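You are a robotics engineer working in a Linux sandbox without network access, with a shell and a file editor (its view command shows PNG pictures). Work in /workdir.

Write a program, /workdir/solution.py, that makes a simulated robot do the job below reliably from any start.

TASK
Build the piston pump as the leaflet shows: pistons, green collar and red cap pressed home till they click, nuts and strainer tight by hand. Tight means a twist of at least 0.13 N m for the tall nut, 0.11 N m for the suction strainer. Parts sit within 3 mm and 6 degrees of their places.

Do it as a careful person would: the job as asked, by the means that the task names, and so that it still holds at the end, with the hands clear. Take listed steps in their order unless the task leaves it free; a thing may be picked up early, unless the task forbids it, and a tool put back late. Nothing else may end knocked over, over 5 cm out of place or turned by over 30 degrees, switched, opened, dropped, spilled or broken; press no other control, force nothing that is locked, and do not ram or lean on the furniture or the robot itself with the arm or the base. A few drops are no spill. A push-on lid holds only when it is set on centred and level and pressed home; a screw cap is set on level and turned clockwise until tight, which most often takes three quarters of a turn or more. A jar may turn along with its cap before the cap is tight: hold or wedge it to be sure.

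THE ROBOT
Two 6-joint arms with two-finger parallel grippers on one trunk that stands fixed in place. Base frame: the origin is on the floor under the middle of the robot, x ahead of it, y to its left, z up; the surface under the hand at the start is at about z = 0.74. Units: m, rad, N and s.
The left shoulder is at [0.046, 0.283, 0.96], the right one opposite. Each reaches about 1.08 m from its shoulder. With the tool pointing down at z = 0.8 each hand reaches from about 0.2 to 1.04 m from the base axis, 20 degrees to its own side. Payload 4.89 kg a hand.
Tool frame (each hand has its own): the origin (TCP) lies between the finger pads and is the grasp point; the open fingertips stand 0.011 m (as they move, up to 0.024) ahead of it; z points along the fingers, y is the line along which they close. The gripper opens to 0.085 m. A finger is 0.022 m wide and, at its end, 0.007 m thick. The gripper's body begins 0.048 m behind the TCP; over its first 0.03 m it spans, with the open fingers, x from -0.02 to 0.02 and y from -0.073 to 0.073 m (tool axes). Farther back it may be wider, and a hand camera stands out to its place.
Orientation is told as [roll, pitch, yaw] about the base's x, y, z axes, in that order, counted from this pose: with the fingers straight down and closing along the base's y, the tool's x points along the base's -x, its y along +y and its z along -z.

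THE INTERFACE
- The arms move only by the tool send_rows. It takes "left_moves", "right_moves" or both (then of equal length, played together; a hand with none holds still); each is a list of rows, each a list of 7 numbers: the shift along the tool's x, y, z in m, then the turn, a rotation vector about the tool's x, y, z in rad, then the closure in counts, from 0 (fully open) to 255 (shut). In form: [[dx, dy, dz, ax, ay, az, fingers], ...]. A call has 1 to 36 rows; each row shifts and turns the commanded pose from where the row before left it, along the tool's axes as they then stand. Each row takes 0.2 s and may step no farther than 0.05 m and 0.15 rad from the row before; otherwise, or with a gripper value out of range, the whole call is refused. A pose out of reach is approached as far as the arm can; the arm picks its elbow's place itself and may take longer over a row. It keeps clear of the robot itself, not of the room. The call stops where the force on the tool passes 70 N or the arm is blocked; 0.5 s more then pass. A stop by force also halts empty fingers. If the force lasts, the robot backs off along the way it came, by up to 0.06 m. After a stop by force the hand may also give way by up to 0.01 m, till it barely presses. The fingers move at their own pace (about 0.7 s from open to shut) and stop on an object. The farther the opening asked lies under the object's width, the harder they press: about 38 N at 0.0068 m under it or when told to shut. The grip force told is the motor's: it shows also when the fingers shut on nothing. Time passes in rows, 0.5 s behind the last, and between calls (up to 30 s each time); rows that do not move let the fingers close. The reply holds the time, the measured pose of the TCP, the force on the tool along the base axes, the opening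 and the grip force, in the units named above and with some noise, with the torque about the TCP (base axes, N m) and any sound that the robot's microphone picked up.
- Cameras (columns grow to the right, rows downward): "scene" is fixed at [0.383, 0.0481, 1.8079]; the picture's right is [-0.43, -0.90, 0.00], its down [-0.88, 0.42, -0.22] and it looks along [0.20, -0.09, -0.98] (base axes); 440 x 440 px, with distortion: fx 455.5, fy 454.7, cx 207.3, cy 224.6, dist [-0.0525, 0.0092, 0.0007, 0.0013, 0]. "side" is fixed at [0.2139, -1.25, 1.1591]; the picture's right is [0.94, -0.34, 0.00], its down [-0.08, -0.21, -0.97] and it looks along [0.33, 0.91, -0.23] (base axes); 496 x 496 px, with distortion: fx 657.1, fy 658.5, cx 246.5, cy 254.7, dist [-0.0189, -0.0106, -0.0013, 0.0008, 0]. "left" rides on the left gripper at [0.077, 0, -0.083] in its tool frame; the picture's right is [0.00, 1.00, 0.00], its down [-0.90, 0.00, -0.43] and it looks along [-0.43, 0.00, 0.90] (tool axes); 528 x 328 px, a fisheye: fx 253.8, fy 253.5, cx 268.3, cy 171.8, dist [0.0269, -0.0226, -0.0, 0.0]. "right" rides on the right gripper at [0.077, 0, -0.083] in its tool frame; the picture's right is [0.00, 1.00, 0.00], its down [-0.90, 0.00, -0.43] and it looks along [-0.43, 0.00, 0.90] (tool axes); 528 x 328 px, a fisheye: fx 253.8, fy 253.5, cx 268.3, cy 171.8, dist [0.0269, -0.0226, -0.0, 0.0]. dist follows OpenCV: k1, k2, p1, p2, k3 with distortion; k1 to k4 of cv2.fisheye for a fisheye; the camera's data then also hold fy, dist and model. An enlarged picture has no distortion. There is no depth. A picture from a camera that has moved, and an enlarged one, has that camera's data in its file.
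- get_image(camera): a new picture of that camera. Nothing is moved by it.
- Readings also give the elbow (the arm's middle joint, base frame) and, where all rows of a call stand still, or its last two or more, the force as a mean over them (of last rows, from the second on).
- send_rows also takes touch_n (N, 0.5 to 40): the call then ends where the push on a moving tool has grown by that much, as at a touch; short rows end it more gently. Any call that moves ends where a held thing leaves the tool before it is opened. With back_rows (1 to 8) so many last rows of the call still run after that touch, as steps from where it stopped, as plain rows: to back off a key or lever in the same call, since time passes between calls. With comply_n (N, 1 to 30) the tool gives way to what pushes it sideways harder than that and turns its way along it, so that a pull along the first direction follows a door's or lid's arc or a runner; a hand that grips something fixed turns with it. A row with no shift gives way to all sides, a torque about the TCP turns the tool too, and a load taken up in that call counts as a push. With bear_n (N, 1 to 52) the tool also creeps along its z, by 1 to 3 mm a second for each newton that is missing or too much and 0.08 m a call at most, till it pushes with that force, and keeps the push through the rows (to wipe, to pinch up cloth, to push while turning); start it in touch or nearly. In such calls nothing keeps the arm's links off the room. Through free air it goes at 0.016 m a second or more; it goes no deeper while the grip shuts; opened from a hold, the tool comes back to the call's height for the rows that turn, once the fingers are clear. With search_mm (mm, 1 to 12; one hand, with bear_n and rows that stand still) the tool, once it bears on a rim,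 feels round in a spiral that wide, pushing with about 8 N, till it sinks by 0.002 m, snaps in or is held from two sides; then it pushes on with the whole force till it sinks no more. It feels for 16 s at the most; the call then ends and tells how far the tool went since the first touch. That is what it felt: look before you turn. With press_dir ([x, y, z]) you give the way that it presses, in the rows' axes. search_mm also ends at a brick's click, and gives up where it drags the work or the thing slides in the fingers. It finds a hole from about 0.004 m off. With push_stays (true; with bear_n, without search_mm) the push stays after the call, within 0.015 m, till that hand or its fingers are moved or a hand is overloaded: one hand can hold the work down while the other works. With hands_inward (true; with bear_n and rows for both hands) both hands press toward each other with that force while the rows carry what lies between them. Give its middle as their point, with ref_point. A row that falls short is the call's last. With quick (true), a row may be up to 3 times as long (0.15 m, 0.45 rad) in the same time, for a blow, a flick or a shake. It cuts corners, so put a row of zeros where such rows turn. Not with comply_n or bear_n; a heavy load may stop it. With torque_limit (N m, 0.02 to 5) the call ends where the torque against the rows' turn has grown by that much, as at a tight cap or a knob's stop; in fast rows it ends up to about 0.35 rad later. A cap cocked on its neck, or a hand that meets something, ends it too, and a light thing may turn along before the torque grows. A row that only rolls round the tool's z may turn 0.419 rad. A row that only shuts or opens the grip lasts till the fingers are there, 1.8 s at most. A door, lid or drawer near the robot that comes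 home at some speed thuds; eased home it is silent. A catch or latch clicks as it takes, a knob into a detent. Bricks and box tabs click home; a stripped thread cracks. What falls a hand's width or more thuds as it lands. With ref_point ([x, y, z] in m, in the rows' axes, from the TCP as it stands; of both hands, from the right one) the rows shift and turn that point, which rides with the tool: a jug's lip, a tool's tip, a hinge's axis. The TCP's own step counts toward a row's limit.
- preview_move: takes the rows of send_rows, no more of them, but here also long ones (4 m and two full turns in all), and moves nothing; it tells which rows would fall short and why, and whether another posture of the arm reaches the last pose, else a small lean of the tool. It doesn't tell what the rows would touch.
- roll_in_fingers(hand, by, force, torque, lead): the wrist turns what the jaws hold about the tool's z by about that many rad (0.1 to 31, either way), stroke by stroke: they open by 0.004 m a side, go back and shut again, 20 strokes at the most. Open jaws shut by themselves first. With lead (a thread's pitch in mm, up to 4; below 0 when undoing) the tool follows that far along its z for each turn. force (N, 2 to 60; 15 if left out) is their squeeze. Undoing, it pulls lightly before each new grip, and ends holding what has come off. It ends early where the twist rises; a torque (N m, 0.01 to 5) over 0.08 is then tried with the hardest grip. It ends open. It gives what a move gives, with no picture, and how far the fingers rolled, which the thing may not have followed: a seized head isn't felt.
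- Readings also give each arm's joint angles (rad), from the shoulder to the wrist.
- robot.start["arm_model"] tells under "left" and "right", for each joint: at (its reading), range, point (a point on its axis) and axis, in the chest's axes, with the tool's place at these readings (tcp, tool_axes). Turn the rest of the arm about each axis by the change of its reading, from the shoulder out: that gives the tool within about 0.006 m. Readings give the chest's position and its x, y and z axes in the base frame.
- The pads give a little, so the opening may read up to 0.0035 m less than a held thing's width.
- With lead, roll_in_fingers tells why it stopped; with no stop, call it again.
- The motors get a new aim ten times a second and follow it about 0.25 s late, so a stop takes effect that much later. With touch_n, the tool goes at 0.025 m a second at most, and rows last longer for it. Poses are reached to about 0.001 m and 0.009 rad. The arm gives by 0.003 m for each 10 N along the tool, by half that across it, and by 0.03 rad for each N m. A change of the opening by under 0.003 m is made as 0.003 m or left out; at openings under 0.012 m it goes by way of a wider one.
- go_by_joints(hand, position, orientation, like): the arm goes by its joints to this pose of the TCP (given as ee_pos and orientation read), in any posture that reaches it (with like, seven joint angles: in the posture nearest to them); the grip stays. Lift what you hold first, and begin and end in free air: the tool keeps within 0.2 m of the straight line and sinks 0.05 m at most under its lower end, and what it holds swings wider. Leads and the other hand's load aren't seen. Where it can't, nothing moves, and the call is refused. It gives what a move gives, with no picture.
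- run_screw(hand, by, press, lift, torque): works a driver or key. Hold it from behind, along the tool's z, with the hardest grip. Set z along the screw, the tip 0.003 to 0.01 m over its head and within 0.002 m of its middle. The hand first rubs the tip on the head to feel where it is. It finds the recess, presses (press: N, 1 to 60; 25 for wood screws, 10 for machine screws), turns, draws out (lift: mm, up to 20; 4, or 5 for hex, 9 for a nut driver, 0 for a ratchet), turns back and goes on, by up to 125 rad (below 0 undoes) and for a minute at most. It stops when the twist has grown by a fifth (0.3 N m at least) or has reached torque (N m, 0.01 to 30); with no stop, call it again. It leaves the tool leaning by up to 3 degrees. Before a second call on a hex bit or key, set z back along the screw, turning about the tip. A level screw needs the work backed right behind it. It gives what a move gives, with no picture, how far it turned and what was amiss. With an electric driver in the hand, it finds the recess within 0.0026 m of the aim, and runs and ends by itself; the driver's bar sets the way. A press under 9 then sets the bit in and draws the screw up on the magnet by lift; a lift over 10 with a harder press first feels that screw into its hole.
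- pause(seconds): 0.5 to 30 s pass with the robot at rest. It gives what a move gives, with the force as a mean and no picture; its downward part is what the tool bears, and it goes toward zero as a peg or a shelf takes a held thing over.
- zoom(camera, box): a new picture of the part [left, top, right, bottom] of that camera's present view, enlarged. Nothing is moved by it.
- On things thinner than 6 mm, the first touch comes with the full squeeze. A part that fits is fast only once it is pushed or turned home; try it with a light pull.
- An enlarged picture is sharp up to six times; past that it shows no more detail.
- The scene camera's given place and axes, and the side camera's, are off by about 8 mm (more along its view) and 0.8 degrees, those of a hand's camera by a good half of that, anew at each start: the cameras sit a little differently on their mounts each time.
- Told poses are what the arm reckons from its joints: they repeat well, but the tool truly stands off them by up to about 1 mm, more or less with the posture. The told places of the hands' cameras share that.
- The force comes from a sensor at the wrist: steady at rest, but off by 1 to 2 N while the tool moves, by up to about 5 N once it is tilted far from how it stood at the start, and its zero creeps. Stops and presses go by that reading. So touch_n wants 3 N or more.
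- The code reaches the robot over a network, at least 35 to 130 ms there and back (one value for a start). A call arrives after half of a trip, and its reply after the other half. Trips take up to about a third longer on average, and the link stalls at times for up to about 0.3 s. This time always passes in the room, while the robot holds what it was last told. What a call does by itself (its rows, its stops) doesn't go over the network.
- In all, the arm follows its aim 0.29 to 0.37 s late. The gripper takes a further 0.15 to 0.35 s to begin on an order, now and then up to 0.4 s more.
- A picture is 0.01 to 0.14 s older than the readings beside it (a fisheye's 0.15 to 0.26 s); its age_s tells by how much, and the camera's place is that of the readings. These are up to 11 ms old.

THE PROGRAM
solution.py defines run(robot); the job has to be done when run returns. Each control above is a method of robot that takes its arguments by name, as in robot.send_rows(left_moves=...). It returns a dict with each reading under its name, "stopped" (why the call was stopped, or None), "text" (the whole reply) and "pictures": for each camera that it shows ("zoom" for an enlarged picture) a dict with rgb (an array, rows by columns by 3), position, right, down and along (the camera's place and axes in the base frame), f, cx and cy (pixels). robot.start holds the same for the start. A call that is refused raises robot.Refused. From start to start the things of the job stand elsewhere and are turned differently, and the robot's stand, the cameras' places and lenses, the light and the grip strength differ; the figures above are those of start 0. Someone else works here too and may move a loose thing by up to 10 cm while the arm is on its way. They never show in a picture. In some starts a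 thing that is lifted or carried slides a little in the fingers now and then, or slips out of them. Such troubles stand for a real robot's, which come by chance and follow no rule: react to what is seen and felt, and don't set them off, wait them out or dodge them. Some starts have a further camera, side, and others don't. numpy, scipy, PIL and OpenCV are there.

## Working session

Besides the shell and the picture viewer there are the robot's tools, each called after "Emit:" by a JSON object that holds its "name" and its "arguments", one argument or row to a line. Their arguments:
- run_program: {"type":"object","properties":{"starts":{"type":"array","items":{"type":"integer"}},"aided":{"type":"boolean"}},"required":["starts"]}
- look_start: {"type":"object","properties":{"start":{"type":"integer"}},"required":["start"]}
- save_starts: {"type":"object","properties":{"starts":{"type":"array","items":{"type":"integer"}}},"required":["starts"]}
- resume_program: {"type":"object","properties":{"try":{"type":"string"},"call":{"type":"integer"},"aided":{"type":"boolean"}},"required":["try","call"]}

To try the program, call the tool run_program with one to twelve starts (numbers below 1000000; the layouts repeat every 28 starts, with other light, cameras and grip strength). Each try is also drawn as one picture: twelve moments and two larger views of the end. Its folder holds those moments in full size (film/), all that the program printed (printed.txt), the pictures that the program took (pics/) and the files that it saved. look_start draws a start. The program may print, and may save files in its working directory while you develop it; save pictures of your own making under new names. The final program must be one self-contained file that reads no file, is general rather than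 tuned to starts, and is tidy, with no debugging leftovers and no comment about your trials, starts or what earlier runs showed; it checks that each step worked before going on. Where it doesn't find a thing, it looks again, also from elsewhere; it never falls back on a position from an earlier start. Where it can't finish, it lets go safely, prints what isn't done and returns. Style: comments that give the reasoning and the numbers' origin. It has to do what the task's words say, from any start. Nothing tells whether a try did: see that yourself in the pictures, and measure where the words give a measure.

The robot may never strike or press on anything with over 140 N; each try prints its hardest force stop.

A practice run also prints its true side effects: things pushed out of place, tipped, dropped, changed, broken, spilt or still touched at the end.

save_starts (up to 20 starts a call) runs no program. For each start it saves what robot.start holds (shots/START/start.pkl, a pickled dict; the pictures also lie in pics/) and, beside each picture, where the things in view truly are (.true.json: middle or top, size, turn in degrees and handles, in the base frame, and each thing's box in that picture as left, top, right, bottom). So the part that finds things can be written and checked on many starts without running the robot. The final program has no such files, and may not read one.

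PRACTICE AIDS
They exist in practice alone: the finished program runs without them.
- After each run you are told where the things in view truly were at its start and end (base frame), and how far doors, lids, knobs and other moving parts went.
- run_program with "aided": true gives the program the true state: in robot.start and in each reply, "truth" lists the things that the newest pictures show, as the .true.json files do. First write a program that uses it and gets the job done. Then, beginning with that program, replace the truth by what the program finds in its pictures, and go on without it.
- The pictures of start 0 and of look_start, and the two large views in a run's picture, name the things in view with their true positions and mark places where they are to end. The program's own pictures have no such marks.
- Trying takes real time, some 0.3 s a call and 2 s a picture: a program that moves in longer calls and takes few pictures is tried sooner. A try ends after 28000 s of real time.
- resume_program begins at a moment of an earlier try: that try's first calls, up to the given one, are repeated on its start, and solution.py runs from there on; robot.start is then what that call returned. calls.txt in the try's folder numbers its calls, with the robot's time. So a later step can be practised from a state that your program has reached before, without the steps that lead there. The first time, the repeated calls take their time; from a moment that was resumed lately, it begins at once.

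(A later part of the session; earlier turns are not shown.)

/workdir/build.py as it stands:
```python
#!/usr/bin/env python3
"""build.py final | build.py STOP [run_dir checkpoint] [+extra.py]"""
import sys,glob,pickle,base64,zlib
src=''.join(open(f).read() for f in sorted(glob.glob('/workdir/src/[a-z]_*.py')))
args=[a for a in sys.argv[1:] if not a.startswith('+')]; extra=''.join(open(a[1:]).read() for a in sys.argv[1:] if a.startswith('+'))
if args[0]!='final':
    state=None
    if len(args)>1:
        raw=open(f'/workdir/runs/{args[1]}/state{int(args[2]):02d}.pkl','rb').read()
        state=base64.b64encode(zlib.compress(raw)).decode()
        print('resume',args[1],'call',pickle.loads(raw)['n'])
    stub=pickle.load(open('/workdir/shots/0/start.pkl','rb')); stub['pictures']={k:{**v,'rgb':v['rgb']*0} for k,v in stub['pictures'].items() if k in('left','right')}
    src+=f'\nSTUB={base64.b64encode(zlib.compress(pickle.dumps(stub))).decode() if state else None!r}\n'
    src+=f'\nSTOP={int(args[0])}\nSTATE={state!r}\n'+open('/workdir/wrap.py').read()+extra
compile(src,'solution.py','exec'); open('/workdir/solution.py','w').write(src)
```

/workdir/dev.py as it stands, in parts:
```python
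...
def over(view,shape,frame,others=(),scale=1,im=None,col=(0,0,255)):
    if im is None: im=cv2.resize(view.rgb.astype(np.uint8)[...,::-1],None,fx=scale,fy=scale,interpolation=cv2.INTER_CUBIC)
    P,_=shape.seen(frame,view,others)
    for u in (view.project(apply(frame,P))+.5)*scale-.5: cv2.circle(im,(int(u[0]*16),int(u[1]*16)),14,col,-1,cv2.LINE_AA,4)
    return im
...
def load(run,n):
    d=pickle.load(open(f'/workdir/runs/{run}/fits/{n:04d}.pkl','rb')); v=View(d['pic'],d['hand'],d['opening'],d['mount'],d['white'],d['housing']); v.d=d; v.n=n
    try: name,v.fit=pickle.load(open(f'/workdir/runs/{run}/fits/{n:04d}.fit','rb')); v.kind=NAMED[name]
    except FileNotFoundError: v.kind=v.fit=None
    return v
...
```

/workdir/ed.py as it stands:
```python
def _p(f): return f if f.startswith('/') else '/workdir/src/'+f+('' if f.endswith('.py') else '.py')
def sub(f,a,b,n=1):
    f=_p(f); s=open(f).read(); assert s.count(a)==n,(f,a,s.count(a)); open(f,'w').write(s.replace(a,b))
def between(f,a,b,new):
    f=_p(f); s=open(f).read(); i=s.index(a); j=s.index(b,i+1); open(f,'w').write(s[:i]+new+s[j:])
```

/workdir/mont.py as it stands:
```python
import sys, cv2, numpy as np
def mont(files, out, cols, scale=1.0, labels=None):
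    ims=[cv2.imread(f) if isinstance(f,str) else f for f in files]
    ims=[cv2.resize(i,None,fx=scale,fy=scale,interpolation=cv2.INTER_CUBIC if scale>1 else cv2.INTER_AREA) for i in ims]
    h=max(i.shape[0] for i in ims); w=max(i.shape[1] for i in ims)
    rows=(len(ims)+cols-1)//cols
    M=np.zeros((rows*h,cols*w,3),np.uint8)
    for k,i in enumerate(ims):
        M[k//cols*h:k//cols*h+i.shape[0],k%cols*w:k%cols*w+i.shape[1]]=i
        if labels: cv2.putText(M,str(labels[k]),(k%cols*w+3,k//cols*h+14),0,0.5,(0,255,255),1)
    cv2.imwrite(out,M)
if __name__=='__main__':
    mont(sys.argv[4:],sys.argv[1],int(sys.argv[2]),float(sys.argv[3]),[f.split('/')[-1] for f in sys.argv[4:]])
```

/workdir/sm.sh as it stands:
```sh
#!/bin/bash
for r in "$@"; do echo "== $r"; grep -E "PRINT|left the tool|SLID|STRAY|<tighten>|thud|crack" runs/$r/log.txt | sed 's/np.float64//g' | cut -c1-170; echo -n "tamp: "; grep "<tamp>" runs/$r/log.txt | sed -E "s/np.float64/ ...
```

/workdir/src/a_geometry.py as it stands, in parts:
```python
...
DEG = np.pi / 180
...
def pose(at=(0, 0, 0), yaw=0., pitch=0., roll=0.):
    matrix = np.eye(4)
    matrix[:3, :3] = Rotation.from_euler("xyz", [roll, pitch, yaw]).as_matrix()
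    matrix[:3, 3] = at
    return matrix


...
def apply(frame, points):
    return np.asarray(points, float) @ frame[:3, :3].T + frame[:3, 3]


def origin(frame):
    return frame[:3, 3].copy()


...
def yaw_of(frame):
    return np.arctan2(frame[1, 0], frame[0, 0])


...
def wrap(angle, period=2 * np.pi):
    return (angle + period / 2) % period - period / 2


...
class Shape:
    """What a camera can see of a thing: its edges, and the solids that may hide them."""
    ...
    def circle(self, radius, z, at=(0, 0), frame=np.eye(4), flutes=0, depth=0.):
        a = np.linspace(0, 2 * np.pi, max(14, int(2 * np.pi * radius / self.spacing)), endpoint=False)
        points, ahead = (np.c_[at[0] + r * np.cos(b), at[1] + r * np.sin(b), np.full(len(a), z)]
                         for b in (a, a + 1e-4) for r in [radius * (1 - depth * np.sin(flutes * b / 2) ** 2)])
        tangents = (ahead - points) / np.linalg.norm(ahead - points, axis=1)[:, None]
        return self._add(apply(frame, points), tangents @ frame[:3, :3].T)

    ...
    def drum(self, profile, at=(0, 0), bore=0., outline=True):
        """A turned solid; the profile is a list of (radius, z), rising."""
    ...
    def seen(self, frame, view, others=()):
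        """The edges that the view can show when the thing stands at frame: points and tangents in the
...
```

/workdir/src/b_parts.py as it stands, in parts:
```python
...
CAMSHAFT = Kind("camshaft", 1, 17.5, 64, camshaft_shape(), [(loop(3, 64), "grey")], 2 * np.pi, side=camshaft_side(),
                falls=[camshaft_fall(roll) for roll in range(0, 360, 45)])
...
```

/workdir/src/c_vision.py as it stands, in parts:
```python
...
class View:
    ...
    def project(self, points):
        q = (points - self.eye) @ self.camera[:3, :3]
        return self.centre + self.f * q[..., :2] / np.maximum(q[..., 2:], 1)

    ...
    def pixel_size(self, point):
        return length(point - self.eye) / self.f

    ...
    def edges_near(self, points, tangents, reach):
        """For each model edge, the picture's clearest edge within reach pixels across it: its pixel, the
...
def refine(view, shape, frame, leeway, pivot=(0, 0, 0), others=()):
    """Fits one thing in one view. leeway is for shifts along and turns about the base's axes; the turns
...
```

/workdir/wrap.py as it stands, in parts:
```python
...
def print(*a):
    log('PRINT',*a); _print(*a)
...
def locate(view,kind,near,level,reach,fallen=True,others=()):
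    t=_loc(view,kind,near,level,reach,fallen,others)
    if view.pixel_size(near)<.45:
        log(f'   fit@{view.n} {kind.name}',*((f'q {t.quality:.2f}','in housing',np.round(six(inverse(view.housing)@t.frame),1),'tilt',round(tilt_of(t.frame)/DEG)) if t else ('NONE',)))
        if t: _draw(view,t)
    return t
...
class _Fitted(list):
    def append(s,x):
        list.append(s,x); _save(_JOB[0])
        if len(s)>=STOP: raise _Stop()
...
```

```bash
cd /workdir && cat > t30.py <<'EOF'
from dev import *
import json,re
L=[('024_start0',252),('024_start39',255),('024_start39',271),('026_start32',234),('026_start49',454),('028_start30',229),('028_start37',488),('029_start56',266),('029_start58',275),('030_start40',265),('030_start46',262),('023_start29',92),('023_start33',63),('022_start22',238)]
def truth(run):
    n=int(run.split('start')[1])%28
    d=json.load(open(f'shots/{n}/pics/000_scene.true.json')); d=d['things'] if isinstance(d,dict) else d
    return [t for t in d if t['name']=='camshaft']
V=[]
for run,n in L:
    try: v=load(run,n)
    except Exception as e: print(run,n,'x',e); continue
    t=truth(run)
    if not t: print(run,'no truth'); continue
    t=t[0]; near=np.array(t['centre'])*1e3
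    f=locate(v,CAMSHAFT,near,0,10,False)
    if f is None: print(run,'none'); continue
    d=f.middle-v.eye; look=np.arctan2(d[1],d[0])/DEG
    err=wrap(yaw_of(f.frame)/DEG-t['yaw'],360)
    print(run,n,'rel',round(wrap(t['yaw']-look,360)),'err',round(err,1),'px',round(v.pixel_size(f.middle),3),'pos',np.round(f.middle-near,1))
    V.append((v,f,t['yaw']))
if __name__=='__main__':
    ims=[]
    for v,f,_ in V[-8:-2]:
        ims.append(over(v,CAMSHAFT.shape,f.frame,scale=1))
    for i,im in enumerate(ims): cv2.imwrite(f'v/c{i}.png',im)
EOF
python3 t30.py && python3 -c "
import cv2;print(cv2.imread('/workdir/v/c0.png').shape)"
```

```text
024_start0 252 rel -122 err 2.5 px 0.199 pos [ 0.2  1.4 -0.3]
024_start39 255 rel 151 err -2.7 px 0.2 pos [ 0.3 -0.8  0.6]
024_start39 271 rel 105 err -1.9 px 0.201 pos [-0.  -2.1  0.6]
026_start32 234 rel -56 err 6.6 px 0.197 pos [-3.   1.  -0.3]
026_start49 454 rel 8 err 2.3 px 0.198 pos [-0.8 -1.   0.1]
028_start30 229 rel 38 err -3.0 px 0.197 pos [-0.7 -1.6  1. ]
028_start37 488 rel 24 err -5.3 px 0.199 pos [-1.9 -3.1 -0.1]
029_start56 266 rel -113 err 6.8 px 0.199 pos [2.5 1.9 0.3]
029_start58 275 rel 22 err 0.3 px 0.199 pos [-0.6 -2.7  0.4]
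030_start40 265 rel -59 err 5.0 px 0.201 pos [-1.1 -0.8 -0.2]
030_start46 262 rel -45 err 7.2 px 0.199 pos [-2.3  2.3 -0.9]
023_start29 92 rel 58 err -6.2 px 0.203 pos [ 0.  -2.4 -0. ]
023_start33 63 rel 14 err -4.7 px 0.2 pos [ 0.2 -2.1 -0. ]
022_start22 238 rel -162 err -6.4 px 0.201 pos [2.7 1.2 0.1]
(528, 528, 3)
```

```bash
cd /workdir && cat > t31.py <<'EOF'
from t30 import *
ims=[]
for v,f,yaw in [V[i] for i in (3,7,10,11)]:
    c=v.project(apply(f.frame,[0,0,38])).astype(int); s=3
    raw=cv2.resize(v.rgb.astype(np.uint8)[...,::-1],None,fx=s,fy=s,interpolation=cv2.INTER_CUBIC)
    im=over(v,CAMSHAFT.shape,f.frame,scale=s)
    b=lambda im:cv2.getRectSubPix(im,(600,700),(float(c[0]*s),float(c[1]*s)))
    ims.append(np.vstack([b(raw),b(im)]))
cv2.imwrite('v/cam.png',cv2.resize(np.hstack(ims),None,fx=.75,fy=.75,interpolation=cv2.INTER_AREA))
EOF
python3 t31.py >/dev/null
```

```text
(no output)
```

View /workdir/v/cam.png

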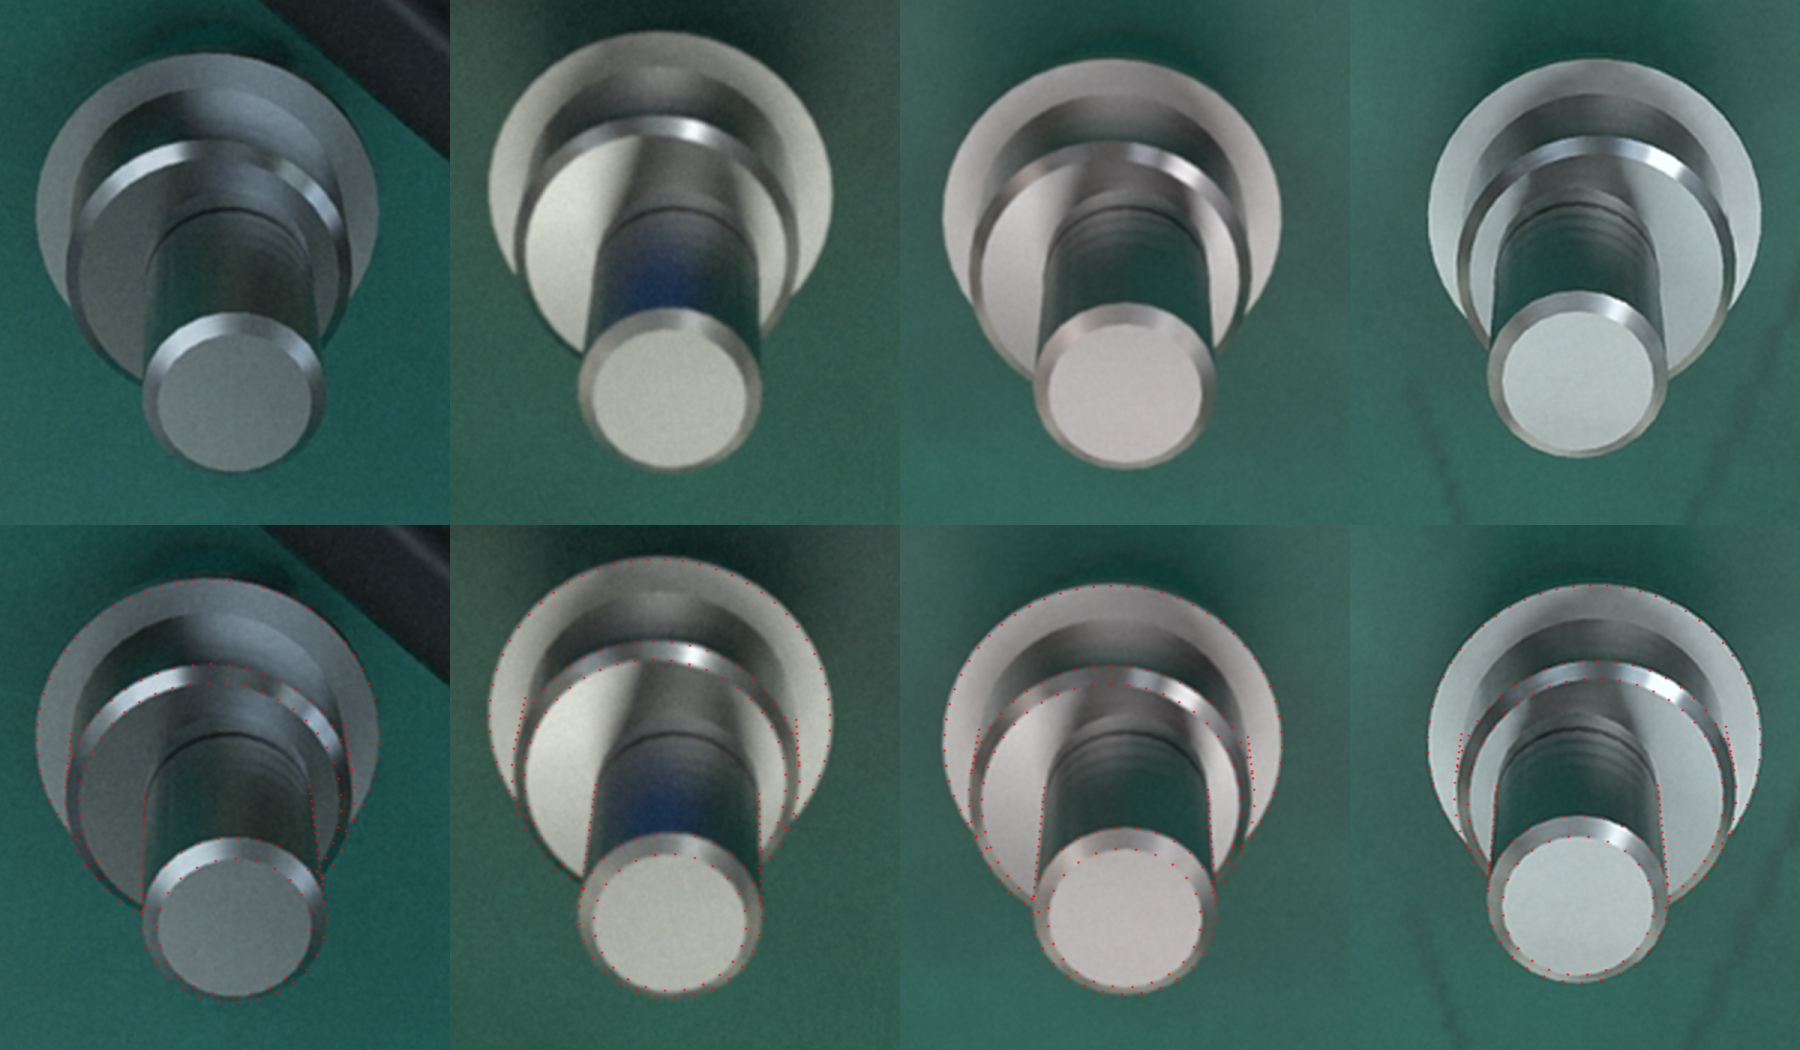

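```bash
cd /workdir && cat > t32.py <<'EOF'
import io,contextlib
with contextlib.redirect_stdout(io.StringIO()):
    from t30 import *
names=['flange top','cam chamf','cam top','shaft chamf','shaft top']
P0=np.array([[15.5,24],[12.4,36.8],[11.2,38],[7,62.8],[5.8,64]],float); ecc=[1,1,1,0,0]
def circ(r,z,e,a): return np.c_[e+r*np.cos(a),r*np.sin(a),np.full(len(a),z)]
P=P0.copy(); T=2.; XY=np.array([origin(f.frame)[:2] for v,f,y in V])
for it in range(4):
    M=[]
    for i,(v,f,yaw) in enumerate(V):
        F=pose((*XY[i],f.frame[2,3]),yaw*DEG)
        for k,(r,z) in enumerate(P):
            s=Shape(.7).circle(r,z,(T*ecc[k],0)); s.solids=CAMSHAFT.shape.solids
            p,t=s.seen(F,v)
            px,n,w=v.edges_near(apply(F,p),t@F[:3,:3].T,2)
            M.append((i,k,np.arctan2(p[:,1],p[:,0]-T*ecc[k]),px,n,w))
    def res(x):
        p=x[:10].reshape(5,2); t=x[10]; xy=x[11:].reshape(-1,2); R=[]
        for i,k,a,px,n,w in M:
            v,f,yaw=V[i]; F=pose((*xy[i],f.frame[2,3]),yaw*DEG)
            R.append(np.sqrt(w)*((v.project(apply(F,circ(*p[k],t*ecc[k],a)))-px)*n).sum(1))
        return np.r_[np.concatenate(R),100*(p[4,1]-64)]
    x=least_squares(res,np.r_[P.ravel(),T,XY.ravel()],loss='cauchy',f_scale=.4).x
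    P=x[:10].reshape(5,2); T=x[10]; XY=x[11:].reshape(-1,2); print(P.ravel(),T,np.median(np.abs(res(x))))
EOF
python3 t32.py
```

```text
[15.53 24.   12.3  36.89 11.1  38.24  7.   62.74  5.79 64.  ] 2.0012419888537156 0.119756473364202
[15.53 24.   12.29 36.89 11.1  38.23  7.   62.74  5.79 64.  ] 2.0018147799520825 0.11387982391430197
[15.53 24.   12.29 36.89 11.1  38.23  7.   62.74  5.79 64.  ] 2.0019799625137726 0.1132627128599363
[15.53 24.   12.29 36.89 11.1  38.23  7.   62.74  5.79 64.  ] 2.0020207245227266 0.11275837593914051
```

```bash
cd /workdir && cat > t33.py <<'EOF'
import io,contextlib
with contextlib.redirect_stdout(io.StringIO()):
    from t30 import *
cam=(2,0)
def model(rc,zc,rt,zt,walls=True,mid=True):
    s=Shape(1.5).drum([(10,0),(10,22)],outline=False).drum([(15.5,22),(15.5,24)],cam).circle(15.5,24,cam)
    s.drum([(rc,24),(rc,zc),(rt,zt)],cam,outline=walls)
    if mid: s.circle(rt,zt,cam).circle(rc,zc,cam)
    return s.drum([(7,38),(7,62.8),(5.8,64)],outline=walls).circle(5.8,64).circle(7,62.8)
for name,s in [('old',CAMSHAFT.shape),('12.3',model(12.3,36.8,11.1,38)),('fit',model(12.3,36.9,11.1,38.2)),('fit nowall',model(12.3,36.9,11.1,38.2,False)),('nomid',model(12.3,36.9,11.1,38.2,False,False))]:
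  for reps in (1,3):
    E=[]
    for v,f,yaw in V:
        F=f.frame
        for _ in range(reps): F=refine(v,s,F,[2,2,.3,0,0,.2],pivot=CAMSHAFT.middle)[1]
        E.append(wrap(yaw_of(F)/DEG-yaw,360))
    print(name,reps,np.round(E,1),round(np.std(E),1))
EOF
python3 t33.py
```

```text
old 1 [ 2.5 -0.6 -1.   4.3  1.3 -1.8 -3.5  4.6 -0.1  3.3  4.4 -4.6 -3.  -2.7] 3.1
old 3 [ 2.5  0.7 -0.   2.6  0.9 -1.2 -2.5  2.9 -0.3  1.2  2.3 -3.4 -2.3 -1. ] 2.0
12.3 1 [ 1.6 -0.4  0.3  3.5  1.1 -1.  -2.5  3.   0.1  1.8  2.7 -3.  -2.2 -2. ] 2.1
12.3 3 [ 1.3  0.4  1.6  2.3  0.8 -0.6 -1.7  0.3  0.   0.3  1.1 -1.9 -1.5 -0.5] 1.2
fit 1 [ 1.  -0.2  1.1  3.1  1.1 -0.8 -2.4  2.5  0.2  1.4  2.4 -2.6 -2.1 -2. ] 1.9
fit 3 [ 0.5  0.7  2.4  1.7  0.7 -0.3 -1.5 -0.4  0.2 -0.2  0.7 -1.4 -1.5 -0.7] 1.1
fit nowall 1 [ 1.1 -0.3  0.8  3.3  1.  -1.3 -3.   2.6  0.   1.7  2.8 -2.9 -2.6 -2.6] 2.1
fit nowall 3 [ 0.7  0.5  2.2  1.9  0.6 -0.6 -1.8 -0.3 -0.4  0.   0.6 -1.6 -1.9 -1.1] 1.2
nomid 1 [ 1.  -0.3  0.6  3.5  1.5 -1.4 -3.4  5.3  0.2  2.   3.2 -3.6 -3.1 -3.4] 2.7
nomid 3 [ 0.2  0.9  2.3  2.   1.  -0.6 -2.2 -0.1  0.1 -0.2  0.5 -1.9 -2.1 -1.5] 1.4
```

```bash
cd /workdir && python3 t23.py 030_start40 2>&1 | tail -5 | cut -c1-250; python3 - <<'EOF'
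from ed import sub
sub('b_parts','shape.drum([(12.4, 24), (12.4, 36.8), (11.2, 38)], cam).circle(11.2, 38, cam).circle(12.4, 36.8, cam)','shape.drum([(12.3, 24), (12.3, 36.9), (11.1, 38.1)], cam).circle(11.1, 38.1, cam).circle(12.3, 36.9, cam)')
sub('d_finding','[2, 2, 0.3, 0, 0, 0.2 * (period > 0)], others)','[2, 2, 0.3, 0, 0, period / 6], others)')
EOF
python3 t30.py; cat t23.py | head -40
```

```text
   ('030_start40', 701) red cap q0.90 w5.4 tilt 0 d0.0 dtilt 0 rival w3.0 q0.68 tilt 180 0.4s
   ('030_start40', 731) suction strainer q0.84 w5.6 tilt 0 d0.0 dtilt 0 rival w1.4 q0.45 tilt 180 0.6s
   ('030_start40', 98) pump element q0.85 w7.6 tilt 0 d0.0 dtilt 0 rival w2.4 q0.56 tilt 180 2.5s
   ('030_start40', 126) pump element q0.82 w7.5 tilt 0 d0.0 dtilt 0 rival w2.1 q0.53 tilt 180 2.5s
   ('030_start40', 156) pump element q0.81 w6.4 tilt 0 d0.0 dtilt -0 rival w1.3 q0.48 tilt 180 2.3s
024_start0 252 rel -122 err 0.5 px 0.199 pos [ 0.2  1.4 -0.3]
024_start39 255 rel 151 err 1.0 px 0.2 pos [ 0.4 -0.8  0.6]
024_start39 271 rel 105 err 2.3 px 0.201 pos [-0.  -2.1  0.6]
026_start32 234 rel -56 err 1.4 px 0.197 pos [-3.   1.  -0.3]
026_start49 454 rel 8 err 0.5 px 0.198 pos [-0.9 -1.   0.1]
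028_start30 229 rel 39 err -0.4 px 0.197 pos [-0.7 -1.6  1.1]
028_start37 488 rel 24 err -1.6 px 0.199 pos [-1.9 -3.1 -0.1]
029_start56 266 rel -113 err -1.6 px 0.199 pos [2.6 1.8 0.3]
029_start58 275 rel 22 err -0.1 px 0.199 pos [-0.6 -2.7  0.4]
030_start40 265 rel -59 err 0.0 px 0.201 pos [-1.  -0.8 -0.2]
030_start46 262 rel -45 err 0.3 px 0.199 pos [-2.3  2.4 -0.9]
023_start29 92 rel 58 err -1.5 px 0.203 pos [ 0.1 -2.5 -0. ]
023_start33 63 rel 14 err -1.4 px 0.2 pos [ 0.2 -2.1 -0. ]
022_start22 238 rel -162 err -0.9 px 0.201 pos [2.7 1.3 0.1]
exec(open("/workdir/dev.py").read())
import sys,re
from multiprocessing import Pool
cases=[]
for run in sys.argv[1:]:
    L=open(f'runs/{run}/log.txt').read()
    for n in sorted(set(int(x) for x in re.findall(r'fit@(\d+) ',L))): cases.append((run,n))
def one(c):
    v=load(*c)
    if v.kind is None or v.kind is RACK: return None
    k=v.kind; m=apply(v.fit,k.middle); rel=m-origin(v.housing)
    if length(rel[:2])<85: return None
    level=16*(abs(rel[0]-20)<75 and abs(rel[1]+215)<73)
    global weightiest
    keep=[]; w0=weightiest
    def w(f): keep.extend(f); return w0(f)
    weightiest=w; t0=time.time(); t=locate(v,k,m,level,10); weightiest=w0
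    if t is None: return f'{c} {k.name} NONE'
    best=max(f[0] for f in keep); riv=[f for f in keep if abs(tilt_of(f[1].frame)-tilt_of(t.frame))>.3]
    r=max(riv,key=lambda f:f[0]) if riv else None
    d=length(t.middle-m); dt=(tilt_of(t.frame)-tilt_of(v.fit))/DEG
    flag=d>1 or abs(dt)>5 or t.quality<.7 or (r and r[0]>.7*best)
    return f"{'!!' if flag else '  '} {c} {k.name} q{t.quality:.2f} w{best:.1f} tilt {tilt_of(t.frame)/DEG:.0f} d{d:.1f} dtilt {dt:.0f}"+(f' rival w{r[0]:.1f} q{r[1].quality:.2f} tilt {tilt_of(r[1].frame)/DEG:.0f}' if r else '')+f' {time.time()-t0:.1f}s'
with Pool(2) as p:
    R=[r for r in p.map(one,cases) if r]
print(len(R)); print('\n'.join(r for r in R if not r.startswith('  ') or any(s in r for s in('cap','strainer'))))
print('\n'.join([r for r in R if 'element' in r][:8]))
```

```bash
cd /workdir && python3 t23.py 030_start40 030_start46 029_start58 2>&1 | cut -c1-200 | grep -v "^   (" ; ./build.py 20
```

```text
55
!! ('029_start58', 575) tall nut q0.60 w1.9 tilt 90 d1.5 dtilt -0 rival w-0.9 q0.19 tilt 0 0.5s
!! ('029_start58', 578) tall nut q0.48 w1.1 tilt 90 d0.0 dtilt -0 rival w-0.8 q0.23 tilt 35 0.5s
!! ('029_start58', 590) tall nut q0.65 w1.9 tilt 90 d0.6 dtilt 0 rival w-1.0 q0.20 tilt 34 0.6s
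!! ('029_start58', 593) tall nut q0.46 w0.7 tilt 90 d0.1 dtilt -0 rival w-1.0 q0.15 tilt 0 0.5s
```

Emit:
{"name": "run_program", "arguments": {
  "starts": [47,52]
}}

```text
start 47: the program ran to its end; ended at 1366 s after 784 calls; force stops 0; side effects: none; picture: runs/031_start47/film.png
truly, at the start (base frame, m): main bearing middle [0.763, -0.043, 0.746], turned -75.0 degrees; camshaft middle [0.515, -0.445, 0.772], turned 70.0 degrees; cam bearing middle [0.472, -0.234, 0.747], turned -30.0 degrees; pump element middle [0.633, -0.039, 0.753], turned -159.0 degrees; transfer tube middle [0.537, -0.365, 0.755], turned 79.0 degrees; pump element middle [0.624, 0.053, 0.753], turned -143.0 degrees; transfer tube middle [0.505, -0.561, 0.755], turned -148.0 degrees; pump element middle [0.543, 0.144, 0.753], turned 163.0 degrees; transfer tube middle [0.759, -0.421, 0.755], turned -2.0 degrees; collector ring middle [0.651, -0.615, 0.755], turned 61.0 degrees; sprung piston middle [0.735, 0.116, 0.758], turned -90.0 degrees; tall nut middle [0.697, -0.363, 0.762], turned -79.0 degrees; sprung piston middle [0.735, 0.07, 0.758], turned -90.0 degrees; tall nut middle [0.588, -0.331, 0.767], turned -83.0 degrees; sprung piston middle [0.735, 0.024, 0.758], turned -90.0 degrees; tall nut middle [0.654, -0.382, 0.762], turned -72.0 degrees
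truly, at the end (base frame, m): main bearing middle [0.635, -0.165, 0.773], turned -90.0 degrees; camshaft middle [0.635, -0.167, 0.789], turned -88.0 degrees; cam bearing middle [0.635, -0.167, 0.788], turned -29.0 degrees; pump element middle [0.609, -0.121, 0.787], turned -53.0 degrees; transfer tube middle [0.679, -0.166, 0.808], turned 79.0 degrees; pump element middle [0.686, -0.166, 0.787], turned -172.0 degrees; transfer tube middle [0.612, -0.203, 0.808], turned -120.0 degrees; pump element middle [0.609, -0.209, 0.787], turned 63.0 degrees; transfer tube middle [0.613, -0.127, 0.808], turned -3.0 degrees; collector ring middle [0.635, -0.166, 0.829], turned -90.0 degrees; sprung piston middle [0.616, -0.196, 0.788], turned 151.0 degrees; tall nut middle [0.662, -0.213, 0.833], turned 63.0 degrees; sprung piston middle [0.617, -0.134, 0.788], turned 30.0 degrees; tall nut middle [0.581, -0.176, 0.833], turned 58.0 degrees; sprung piston middle [0.671, -0.166, 0.788], turned -89.0 degrees; tall nut middle [0.662, -0.117, 0.833], turned 86.0 degrees
Attempt 1: the pump element is no longer where it was.
The pump is built.
fitted 19 calls 784 real 1826

start 52: the program ran to its end; ended at 1407 s after 802 calls; force stops 0; side effects: none; picture: runs/031_start52/film.png
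truly, at the start (base frame, m): main bearing middle [0.627, 0.069, 0.746], turned -138.0 degrees; camshaft middle [0.388, -0.183, 0.772], turned -117.0 degrees; cam bearing middle [0.618, 0.285, 0.747], turned -113.0 degrees; pump element middle [0.516, 0.097, 0.753], turned 174.0 degrees; transfer tube middle [0.405, -0.059, 0.755], turned 85.0 degrees; pump element middle [0.598, 0.182, 0.753], turned 163.0 degrees; transfer tube middle [0.745, -0.373, 0.755], turned -156.0 degrees; pump element middle [0.506, 0.201, 0.753], turned 165.0 degrees; transfer tube middle [0.69, -0.318, 0.755], turned -34.0 degrees; collector ring middle [0.492, -0.502, 0.755], turned 67.0 degrees; sprung piston middle [0.685, 0.216, 0.758], turned -90.0 degrees; tall nut middle [0.568, -0.234, 0.766], turned -92.0 degrees; sprung piston middle [0.685, 0.17, 0.758], turned -90.0 degrees; tall nut middle [0.627, -0.302, 0.762], turned -67.0 degrees; sprung piston middle [0.685, 0.124, 0.758], turned -90.0 degrees; tall nut middle [0.553, -0.328, 0.77], turned -90.0 degrees
truly, at the end (base frame, m): main bearing middle [0.585, -0.065, 0.773], turned 162.0 degrees; camshaft middle [0.585, -0.067, 0.789], turned -90.0 degrees; cam bearing middle [0.585, -0.067, 0.788], turned -116.0 degrees; pump element middle [0.636, -0.065, 0.787], turned -174.0 degrees; transfer tube middle [0.629, -0.065, 0.808], turned 116.0 degrees; pump element middle [0.559, -0.02, 0.787], turned -58.0 degrees; transfer tube middle [0.563, -0.027, 0.808], turned -156.0 degrees; pump element middle [0.559, -0.109, 0.787], turned 64.0 degrees; transfer tube middle [0.563, -0.103, 0.808], turned -34.0 degrees; collector ring middle [0.585, -0.065, 0.829], turned -90.0 degrees; sprung piston middle [0.567, -0.096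, 0.788], turned 150.0 degrees; tall nut middle [0.531, -0.076, 0.833], turned 57.0 degrees; sprung piston middle [0.567, -0.034, 0.788], turned 30.0 degrees; tall nut middle [0.612, -0.017, 0.833], turned 30.0 degrees; sprung piston middle [0.62, -0.065, 0.788], turned -90.0 degrees; tall nut middle [0.612, -0.112, 0.833], turned 18.0 degrees
The pump is built.
fitted 19 calls 802 real 1897
```

```bash
cd /workdir; ./sm.sh 031_start47 031_start52
```

```text
== 031_start47
PRINT Attempt 1: the pump element is no longer where it was.
   <tighten> ((1.03), (38.54))
   <tighten> ((0.8), (38.31))
   <tighten> ((0.52), (38.02))
   <tighten> ((0.02), (38.56))
   <tighten> ((0.02), (38.33))
   <tighten> ((0.02), (38.05))
   <tighten> ((0.36), (18.87))
PRINT The pump is built.
tamp: bearingmain:-1.7: elementpump:-1.8: elementpump:-1.9: elementpump:-1.8: pistonsprung:0.2:S pistonsprung:0.4:S pistonsprung:-0.0:S camshaft:-2.0: bearingcam:-1.8: collargreen:-0.2:S tubetransfer:-0.9: tubetransfer:-0.7: tubetransfer:-0.8: ringcollector:-0.2: capred:-0.2:S 
== 031_start52
   <tighten> ((1.26), (38.77))
   <tighten> ((0.77), (38.28))
   <tighten> ((0.67), (38.18))
   <tighten> ((0.02), (38.79))
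   <tighten> ((0.02), (38.3))
   <tighten> ((0.03), (38.2))
   <tighten> ((0.36), (18.86))
PRINT The pump is built.
tamp: bearingmain:-1.3: elementpump:-1.5: elementpump:-1.7: elementpump:-1.5: pistonsprung:0.3:S pistonsprung:0.5:S pistonsprung:-0.3:S camshaft:-1.4: bearingcam:-1.1: collargreen:0.4:S tubetransfer:-0.3: tubetransfer:-0.4: tubetransfer:-0.2: ringcollector:0.3: capred:-0.9:S 
```

Emit:
{"name": "run_program", "arguments": {
  "starts": [53,65]
}}

```text
start 53: the program ran to its end; ended at 970 s after 582 calls; force stops 0; side effects: radial nut is still touched; picture: runs/032_start53/film.png
truly, at the start (base frame, m): main bearing middle [0.349, -0.013, 0.746], turned 15.0 degrees; camshaft middle [0.623, -0.038, 0.772], turned 171.0 degrees; cam bearing middle [0.456, 0.339, 0.747], turned 47.0 degrees; pump element middle [0.536, 0.12, 0.753], turned -154.0 degrees; transfer tube middle [0.639, 0.012, 0.755], turned -159.0 degrees; pump element middle [0.334, 0.135, 0.753], turned 180.0 degrees; transfer tube middle [0.64, -0.284, 0.755], turned -71.0 degrees; pump element middle [0.399, 0.136, 0.753], turned -175.0 degrees; transfer tube middle [0.347, -0.131, 0.755], turned -87.0 degrees; collector ring middle [0.474, -0.56, 0.755], turned -18.0 degrees; sprung piston middle [0.585, 0.216, 0.758], turned -90.0 degrees; tall nut middle [0.516, -0.271, 0.762], turned -73.0 degrees; sprung piston middle [0.585, 0.17, 0.758], turned -90.0 degrees; tall nut middle [0.454, -0.233, 0.77], turned -96.0 degrees; sprung piston middle [0.585, 0.124, 0.758], turned -90.0 degrees; tall nut middle [0.456, -0.296, 0.766], turned -98.0 degrees
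truly, at the end (base frame, m): main bearing middle [0.485, -0.066, 0.773], turned -16.0 degrees; camshaft middle [0.484, -0.068, 0.789], turned -91.0 degrees; cam bearing middle [0.484, -0.068, 0.788], turned 4.0 degrees; pump element middle [0.535, -0.066, 0.787], turned -179.0 degrees; transfer tube middle [0.463, -0.104, 0.808], turned -171.0 degrees; pump element middle [0.459, -0.11, 0.787], turned 51.0 degrees; transfer tube middle [0.528, -0.066, 0.808], turned -71.0 degrees; pump element middle [0.459, -0.021, 0.787], turned -32.0 degrees; transfer tube middle [0.462, -0.027, 0.808], turned -102.0 degrees; collector ring middle [0.485, -0.066, 0.829], turned -90.0 degrees; sprung piston middle [0.467, -0.097, 0.788], turned 150.0 degrees; tall nut middle [0.512, -0.018, 0.833], turned -170.0 degrees; sprung piston middle [0.466, -0.035, 0.788], turned 30.0 degrees; tall nut middle [0.512, -0.113, 0.833], turned 61.0 degrees; sprung piston middle [0.52, -0.066, 0.788], turned -89.0 degrees; tall nut middle [0.37, -0.3, 0.861], turned -10.0 degrees
Attempt 1: the collector ring is not in the fingers as it should be.
Attempt 1: the right arm did not get where it was sent: out of reach.
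Attempt 2: the right arm did not get where it was sent: out of reach.
Attempt 3: the right arm did not get where it was sent: out of reach.
Attempt 4: the right arm did not get where it was sent: out of reach.
Attempt 5: the right arm did not get where it was sent: out of reach.
Attempt 6: the right arm did not get where it was sent: out of reach.
Attempt 7: the right arm did not get where it was sent: out of reach.
Given up: the right arm did not get where it was sent: out of reach.
Given up: the right arm did not get where it was sent: out of reach.
Not done: tall nut, red cap, suction strainer.
fitted 16 calls 582 real 1144

start 65: the program ran to its end; ended at 1332 s after 770 calls; force stops 0; side effects: none; picture: runs/032_start65/film.png
truly, at the start (base frame, m): main bearing middle [0.517, -0.143, 0.746], turned -169.0 degrees; camshaft middle [0.53, -0.244, 0.772], turned 39.0 degrees; cam bearing middle [0.5, 0.267, 0.747], turned 173.0 degrees; pump element middle [0.536, 0.085, 0.753], turned 166.0 degrees; transfer tube middle [0.879, -0.107, 0.755], turned 58.0 degrees; pump element middle [0.558, 0.135, 0.753], turned 171.0 degrees; transfer tube middle [0.828, 0.002, 0.755], turned -110.0 degrees; pump element middle [0.701, 0.241, 0.753], turned -154.0 degrees; transfer tube middle [0.839, -0.08, 0.755], turned 101.0 degrees; collector ring middle [0.82, -0.487, 0.755], turned 108.0 degrees; sprung piston middle [0.785, 0.216, 0.758], turned -90.0 degrees; tall nut middle [0.653, -0.232, 0.77], turned -90.0 degrees; sprung piston middle [0.785, 0.17, 0.758], turned -90.0 degrees; tall nut middle [0.695, -0.317, 0.762], turned -92.0 degrees; sprung piston middle [0.785, 0.124, 0.758], turned -90.0 degrees; tall nut middle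 [0.739, -0.284, 0.762], turned -91.0 degrees
truly, at the end (base frame, m): main bearing middle [0.686, -0.065, 0.773], turned 174.0 degrees; camshaft middle [0.686, -0.067, 0.789], turned -88.0 degrees; cam bearing middle [0.685, -0.067, 0.788], turned 173.0 degrees; pump element middle [0.66, -0.021, 0.787], turned -53.0 degrees; transfer tube middle [0.664, -0.103, 0.808], turned 58.0 degrees; pump element middle [0.736, -0.065, 0.787], turned -175.0 degrees; transfer tube middle [0.73, -0.065, 0.808], turned -95.0 degrees; pump element middle [0.66, -0.109, 0.787], turned 61.0 degrees; transfer tube middle [0.664, -0.027, 0.808], turned 87.0 degrees; collector ring middle [0.686, -0.065, 0.829], turned -90.0 degrees; sprung piston middle [0.721, -0.065, 0.788], turned -90.0 degrees; tall nut middle [0.632, -0.076, 0.833], turned 3.0 degrees; sprung piston middle [0.668, -0.034, 0.788], turned 31.0 degrees; tall nut middle [0.713, -0.017, 0.833], turned 29.0 degrees; sprung piston middle [0.668, -0.096, 0.788], turned 150.0 degrees; tall nut middle [0.713, -0.112, 0.833], turned 18.0 degrees
The pump is built.
fitted 19 calls 770 real 1733
```

```bash
cd /workdir; ./sm.sh 032_start53 032_start65; n=$(grep -n "checkpoint 16" runs/032_start53/log.txt | cut -d: -f1); sed -n "$n,\$p" runs/032_start53/log.txt | cut -c1-420 | head -50; cat runs/032_start53/calls.txt | tail -3 | cut -c1-300
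```

```text
== 032_start53
443  right=23 c=255 | t665 at[  29.  -511.7  157.5   67.8    0.1   -0. ] err[  32.4 -466.5   24.7] F[-0.2 -0.6 -0.8] Tq[ 0.09 -0.04  0.01] w22.8 f1.9 || stopped in row 5 
PRINT Attempt 1: the collector ring is not in the fingers as it should be.
PRINT Attempt 1: the right arm did not get where it was sent: out of reach.
PRINT Attempt 2: the right arm did not get where it was sent: out of reach.
PRINT Attempt 3: the right arm did not get where it was sent: out of reach.
PRINT Attempt 4: the right arm did not get where it was sent: out of reach.
PRINT Attempt 5: the right arm did not get where it was sent: out of reach.
PRINT Attempt 6: the right arm did not get where it was sent: out of reach.
PRINT Attempt 7: the right arm did not get where it was sent: out of reach.
PRINT Given up: the right arm did not get where it was sent: out of reach.
PRINT Given up: the right arm did not get where it was sent: out of reach.
PRINT Not done: tall nut, red cap, suction strainer.
tamp: bearingmain:-1.8: elementpump:-2.0: elementpump:-1.9: elementpump:-1.6: pistonsprung:0.1:S pistonsprung:-0.1:S pistonsprung:0.1:S camshaft:-1.9: bearingcam:-1.6: collargreen:-0.2:S tubetransfer:-0.6: tubetransfer:-0.7: tubetransfer:-0.6: ringcollector:-1.2: 
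== 032_start65
   <tighten> ((1.07), (38.57))
   <tighten> ((0.67), (38.17))
   <tighten> ((0.65), (38.14))
   <tighten> ((0.02), (38.59))
   <tighten> ((0.06), (38.24))
   <tighten> ((0.02), (38.17))
   <tighten> ((0.36), (18.87))
PRINT The pump is built.
tamp: bearingmain:-1.3: elementpump:-1.4: elementpump:-1.5: elementpump:-2.1: pistonsprung:0.6:S pistonsprung:0.1:S pistonsprung:-0.5:S camshaft:-1.8: bearingcam:-1.9: collargreen:-0.6:S tubetransfer:-0.9: tubetransfer:-0.5: tubetransfer:-0.3: ringcollector:0.4: capred:-1.1:S 
==== checkpoint 16 call 550 real 1106s
551  right=13 c=183 | t926 at[-25.6  -0.6 167.8   0.3   0.1  -0.1] err[ 0.5 -0.7  0. ] F[ 0.1 -0.9 -0.2] Tq[0.13 0.01 0.  ] w23.7 f0.0 || 
552  right=1 c=0 | t928 at[-26.   -0.2 167.8   0.3   0.1  -0.1] err[-0.2  0.   0. ] F[ 0.7 -0.7 -0.4] Tq[0.1  0.1  0.01] w85.1 f0.0 || 
553 pause seconds=0.5 || 
554 zoom camera=right box=[166, 78, 360, 272] EXTRA [('2.45 times; it has an f, cx and cy of its own', '')]
   housing moved [-0.2  -0.23 -0.02]
555  right=6 c=0 | t931 at[ -7.5  -0.2 320.2  -0.3  -0.1   0. ] err[ 0.5 -0.2  0.2] F[ 0.3 -0.5 -0.4] Tq[0.08 0.04 0.  ] w85.1 f0.1 || 
556 pause seconds=0.5 || 
557 zoom camera=right box=[159, 6, 370, 217] EXTRA [('2.00 times; it has an f, cx and cy of its own', '')]
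   <plan> ('tall nut', 'right', array([-87.97,   0.  , -16.9 ]), array([-124.23, -232.33,   -0.  ,   59.94,   -0.  ,   -0.  ]))
558  right=17 c=0 | t936 at[ -29.5 -231.2  114.6  -88.2    0.2   -0.1] err[-0.3 -0.1 -0.6] F[ 0.  -0.5  0.6] Tq[ 0.07 -0.02  0.01] w85.1 f0.2 || 
559 pause seconds=0.5 || 
560 zoom camera=right box=[205, 113, 319, 228] EXTRA [('4.42 times; it has an f, cx and cy of its own', '')]
   fit@560 tall nut q 0.77 in housing [ -30.  -227.6   20.9  -29.1   28.7   18.2] tilt 34
   <plan> ('tall nut', 'right', array([-89.39,   0.  , -16.19]), array([-124.23, -232.33,   -0.  ,   59.94,   -0.  ,   -0.  ]))
561  right=1 c=179 | t941 at[ -29.5 -231.1  115.   -88.2    0.2   -0.1] err[-0.3  0.  -0.1] F[-0.1 -0.6  0.8] Tq[ 0.09 -0.03  0.01] w24.8 f0.0 || 
562  right=5 c=179 | t942 at[ -17.6 -237.    64.3  -89.6    0.   -16.5] err[-0.2  0.5  0.3] F[ 0.9 -0.6  0.5] Tq[0.1  0.09 0.01] w24.8 f0.0 || 
563  right=1 c=179 | t943 at[ -17.7 -237.    64.4  -89.6    0.   -16.4] err[-0.3  0.5  0.4] F[ 1.1 -0.2  0.5] Tq[0.05 0.13 0.03] w24.8 f0.2 || 
564 pause seconds=0.5 || 
565 zoom camera=right box=[185, 122, 336, 273] EXTRA [('3.22 times; it has an f, cx and cy of its own', '')]
566  right=7 touch_n=5.0 c=179 | t946 at[ -22.7 -237.    46.3  -89.6    0.   -16.4] err[-0.2  0.5 -0.2] F[ 0.7 -0.6  0.8] Tq[0.11 0.07 0.01] w24.8 f0.0 || 
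567  right=1 c=255 | t948 at[ -22.7 -237.1   46.3  -89.6    0.   -16.4] err[-0.2  0.4 -0.2] F[ 0.5 -0.7  0.7] Tq[0.12 0.03 0.02] w16.8 f33.5 || 
   <grasp> ('tall nut', array([ -9.45,   0.07, -26.38,  63.5 ,  14.19,  26.42]))
568  right=33 c=255 | t953 at[-118.7 -232.9  143.4   -8.9  -26.9   -1.8] err[10.4 -0.6 95.8] F[ 0.7  0.  -1.7] Tq[-0.04 -0.02 -0.02] w16.8 f34.0 || right hand out of reach, approached as far as the arm can: row 25 (row 25: the arm would meet the robot's body; short by 0.003 m and 0.052 rad) EXTRA [('right hand out of reach, approached as far as the arm can', "row 25 (row 25: the arm would meet the robot's body; short
PRINT Attempt 1: the right arm did not get where it was sent: out of reach.
569  right=3 c=255 | t955 at[-118.7 -232.9  143.4   -8.9  -26.9   -1.8] err[0. 0. 0.] F[ 0.4 -0.3 -1.8] Tq[ 0.   -0.07  0.02] w16.8 f34.7 || 
570  right=7 c=255 | t956 at[-118.7 -232.9  143.4   -8.9  -26.9   -1.8] err[10.4 -0.5 95.8] F[ 0.6  0.1 -1.7] Tq[-0.06 -0.04 -0.01] w16.8 f34.1 || right hand out of reach, approached as far as the arm can: row 2 (row 2: the arm would meet the robot's body; short by 0.005 m and 0.087 rad) EXTRA [('right hand out of reach, approached as far as the arm can', "row 2 (row 2: the arm would meet the robot's body; short by 0
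PRINT Attempt 2: the right arm did not get where it was sent: out of reach.
571  right=3 c=255 | t957 at[-118.7 -232.9  143.4   -8.9  -26.9   -1.8] err[0. 0. 0.] F[ 0.5 -0.3 -1.7] Tq[ 0.   -0.05  0.01] w16.8 f33.4 || 
572  right=7 c=255 | t958 at[-118.7 -232.9  143.4   -8.9  -26.9   -1.8] err[10.4 -0.5 95.8] F[ 0.7 -0.2 -1.8] Tq[-0.01 -0.02  0.  ] w16.8 f33.8 || right hand out of reach, approached as far as the arm can: row 2 (row 2: the arm would meet the robot's body; short by 0.005 m and 0.087 rad) EXTRA [('right hand out of reach, approached as far as the arm can', "row 2 (row 2: the arm would meet the robot's body; short by 0
PRINT Attempt 3: the right arm did not get where it was sent: out of reach.
573  right=3 c=255 | t959 at[-118.7 -232.9  143.4   -8.9  -26.9   -1.8] err[0. 0. 0.] F[ 0.7 -0.1 -1.8] Tq[-0.04 -0.03 -0.01] w16.8 f33.8 || 
574  right=7 c=255 | t960 at[-118.7 -232.9  143.4   -8.9  -26.9   -1.8] err[10.4 -0.5 95.8] F[ 0.7 -0.1 -1.9] Tq[-0.02 -0.04 -0.01] w16.8 f34.0 || right hand out of reach, approached as far as the arm can: row 2 (row 2: the arm would meet the robot's body; short by 0.005 m and 0.087 rad) EXTRA [('right hand out of reach, approached as far as the arm can', "row 2 (row 2: the arm would meet the robot's body; short by 0
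PRINT Attempt 4: the right arm did not get where it was sent: out of reach.
575  right=3 c=255 | t962 at[-118.7 -232.9  143.4   -8.9  -26.9   -1.8] err[0. 0. 0.] F[ 0.7 -0.1 -1.9] Tq[-0.03 -0.03  0.  ] w16.8 f33.9 || 
576  right=7 c=255 | t963 at[-118.7 -232.9  143.4   -8.9  -26.9   -1.8] err[10.4 -0.5 95.8] F[ 0.6  0.  -1.9] Tq[-0.05 -0.05 -0.01] w16.8 f34.2 || right hand out of reach, approached as far as the arm can: row 2 (row 2: the arm would meet the robot's body; short by 0.005 m and 0.087 rad) EXTRA [('right hand out of reach, approached as far as the arm can', "row 2 (row 2: the arm would meet the robot's body; short by 0
PRINT Attempt 5: the right arm did not get where it was sent: out of reach.
577  right=3 c=255 | t964 at[-118.7 -232.9  143.4   -8.9  -26.9   -1.8] err[0. 0. 0.] F[ 0.6 -0.1 -1.9] Tq[-0.03 -0.05  0.  ] w16.8 f33.8 || 
578  right=7 c=255 | t965 at[-118.7 -232.9  143.4   -8.9  -26.9   -1.8] err[10.4 -0.5 95.8] F[ 1.  -0.2 -1.6] Tq[-0.01  0.02  0.  ] w16.8 f33.7 || right hand out of reach, approached as far as the arm can: row 2 (row 2: the arm would meet the robot's body; short by 0.005 m and 0.087 rad) EXTRA [('right hand out of reach, approached as far as the arm can', "row 2 (row 2: the arm would meet the robot's body; short by 0
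PRINT Attempt 6: the right arm did not get where it was sent: out of reach.
579  right=3 c=255 | t966 at[-118.7 -232.9  143.4   -8.9  -26.9   -1.8] err[0. 0. 0.] F[ 0.7 -0.2 -1.6] Tq[-0.02  0.    0.01] w16.8 f33.3 || 
580  right=7 c=255 | t967 at[-118.7 -232.9  143.4   -8.9  -26.9   -1.8] err[10.4 -0.5 95.8] F[ 0.8 -0.3 -1.8] Tq[ 0.   -0.01  0.01] w16.8 f33.8 || right hand out of reach, approached as far as the arm can: row 2 (row 2: the arm would meet the robot's body; short by 0.005 m and 0.087 rad) EXTRA [('right hand out of reach, approached as far as the arm can', "row 2 (row 2: the arm would meet the robot's body; short by 0
PRINT Attempt 7: the right arm did not get where it was sent: out of reach.
PRINT Given up: the right arm did not get where it was sent: out of reach.
581  right=3 c=255 | t969 at[-118.7 -232.9  143.4   -8.9  -26.9   -1.8] err[0. 0. 0.] F[ 0.7 -0.2 -1.3] Tq[-0.01  0.    0.01] w16.8 f33.4 || 
582  right=7 c=255 | t970 at[-118.7 -232.9  143.4   -8.9  -26.9   -1.8] err[10.4 -0.5 95.8] F[ 0.5  0.  -1.6] Tq[-0.04 -0.03 -0.01] w16.8 f33.6 || right hand out of reach, approached as far as the arm can: row 2 (row 2: the arm would meet the robot's body; short by 0.005 m and 0.087 rad) EXTRA [('right hand out of reach, approached as far as the arm can', "row 2 (row 2: the arm would meet the robot's body; short by 0
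PRINT Given up: the right arm did not get where it was sent: out of reach.
PRINT Not done: tall nut, red cap, suction strainer.
580 967.4 s send_rows
581 968.6 s send_rows
582 969.7 s send_rows
```

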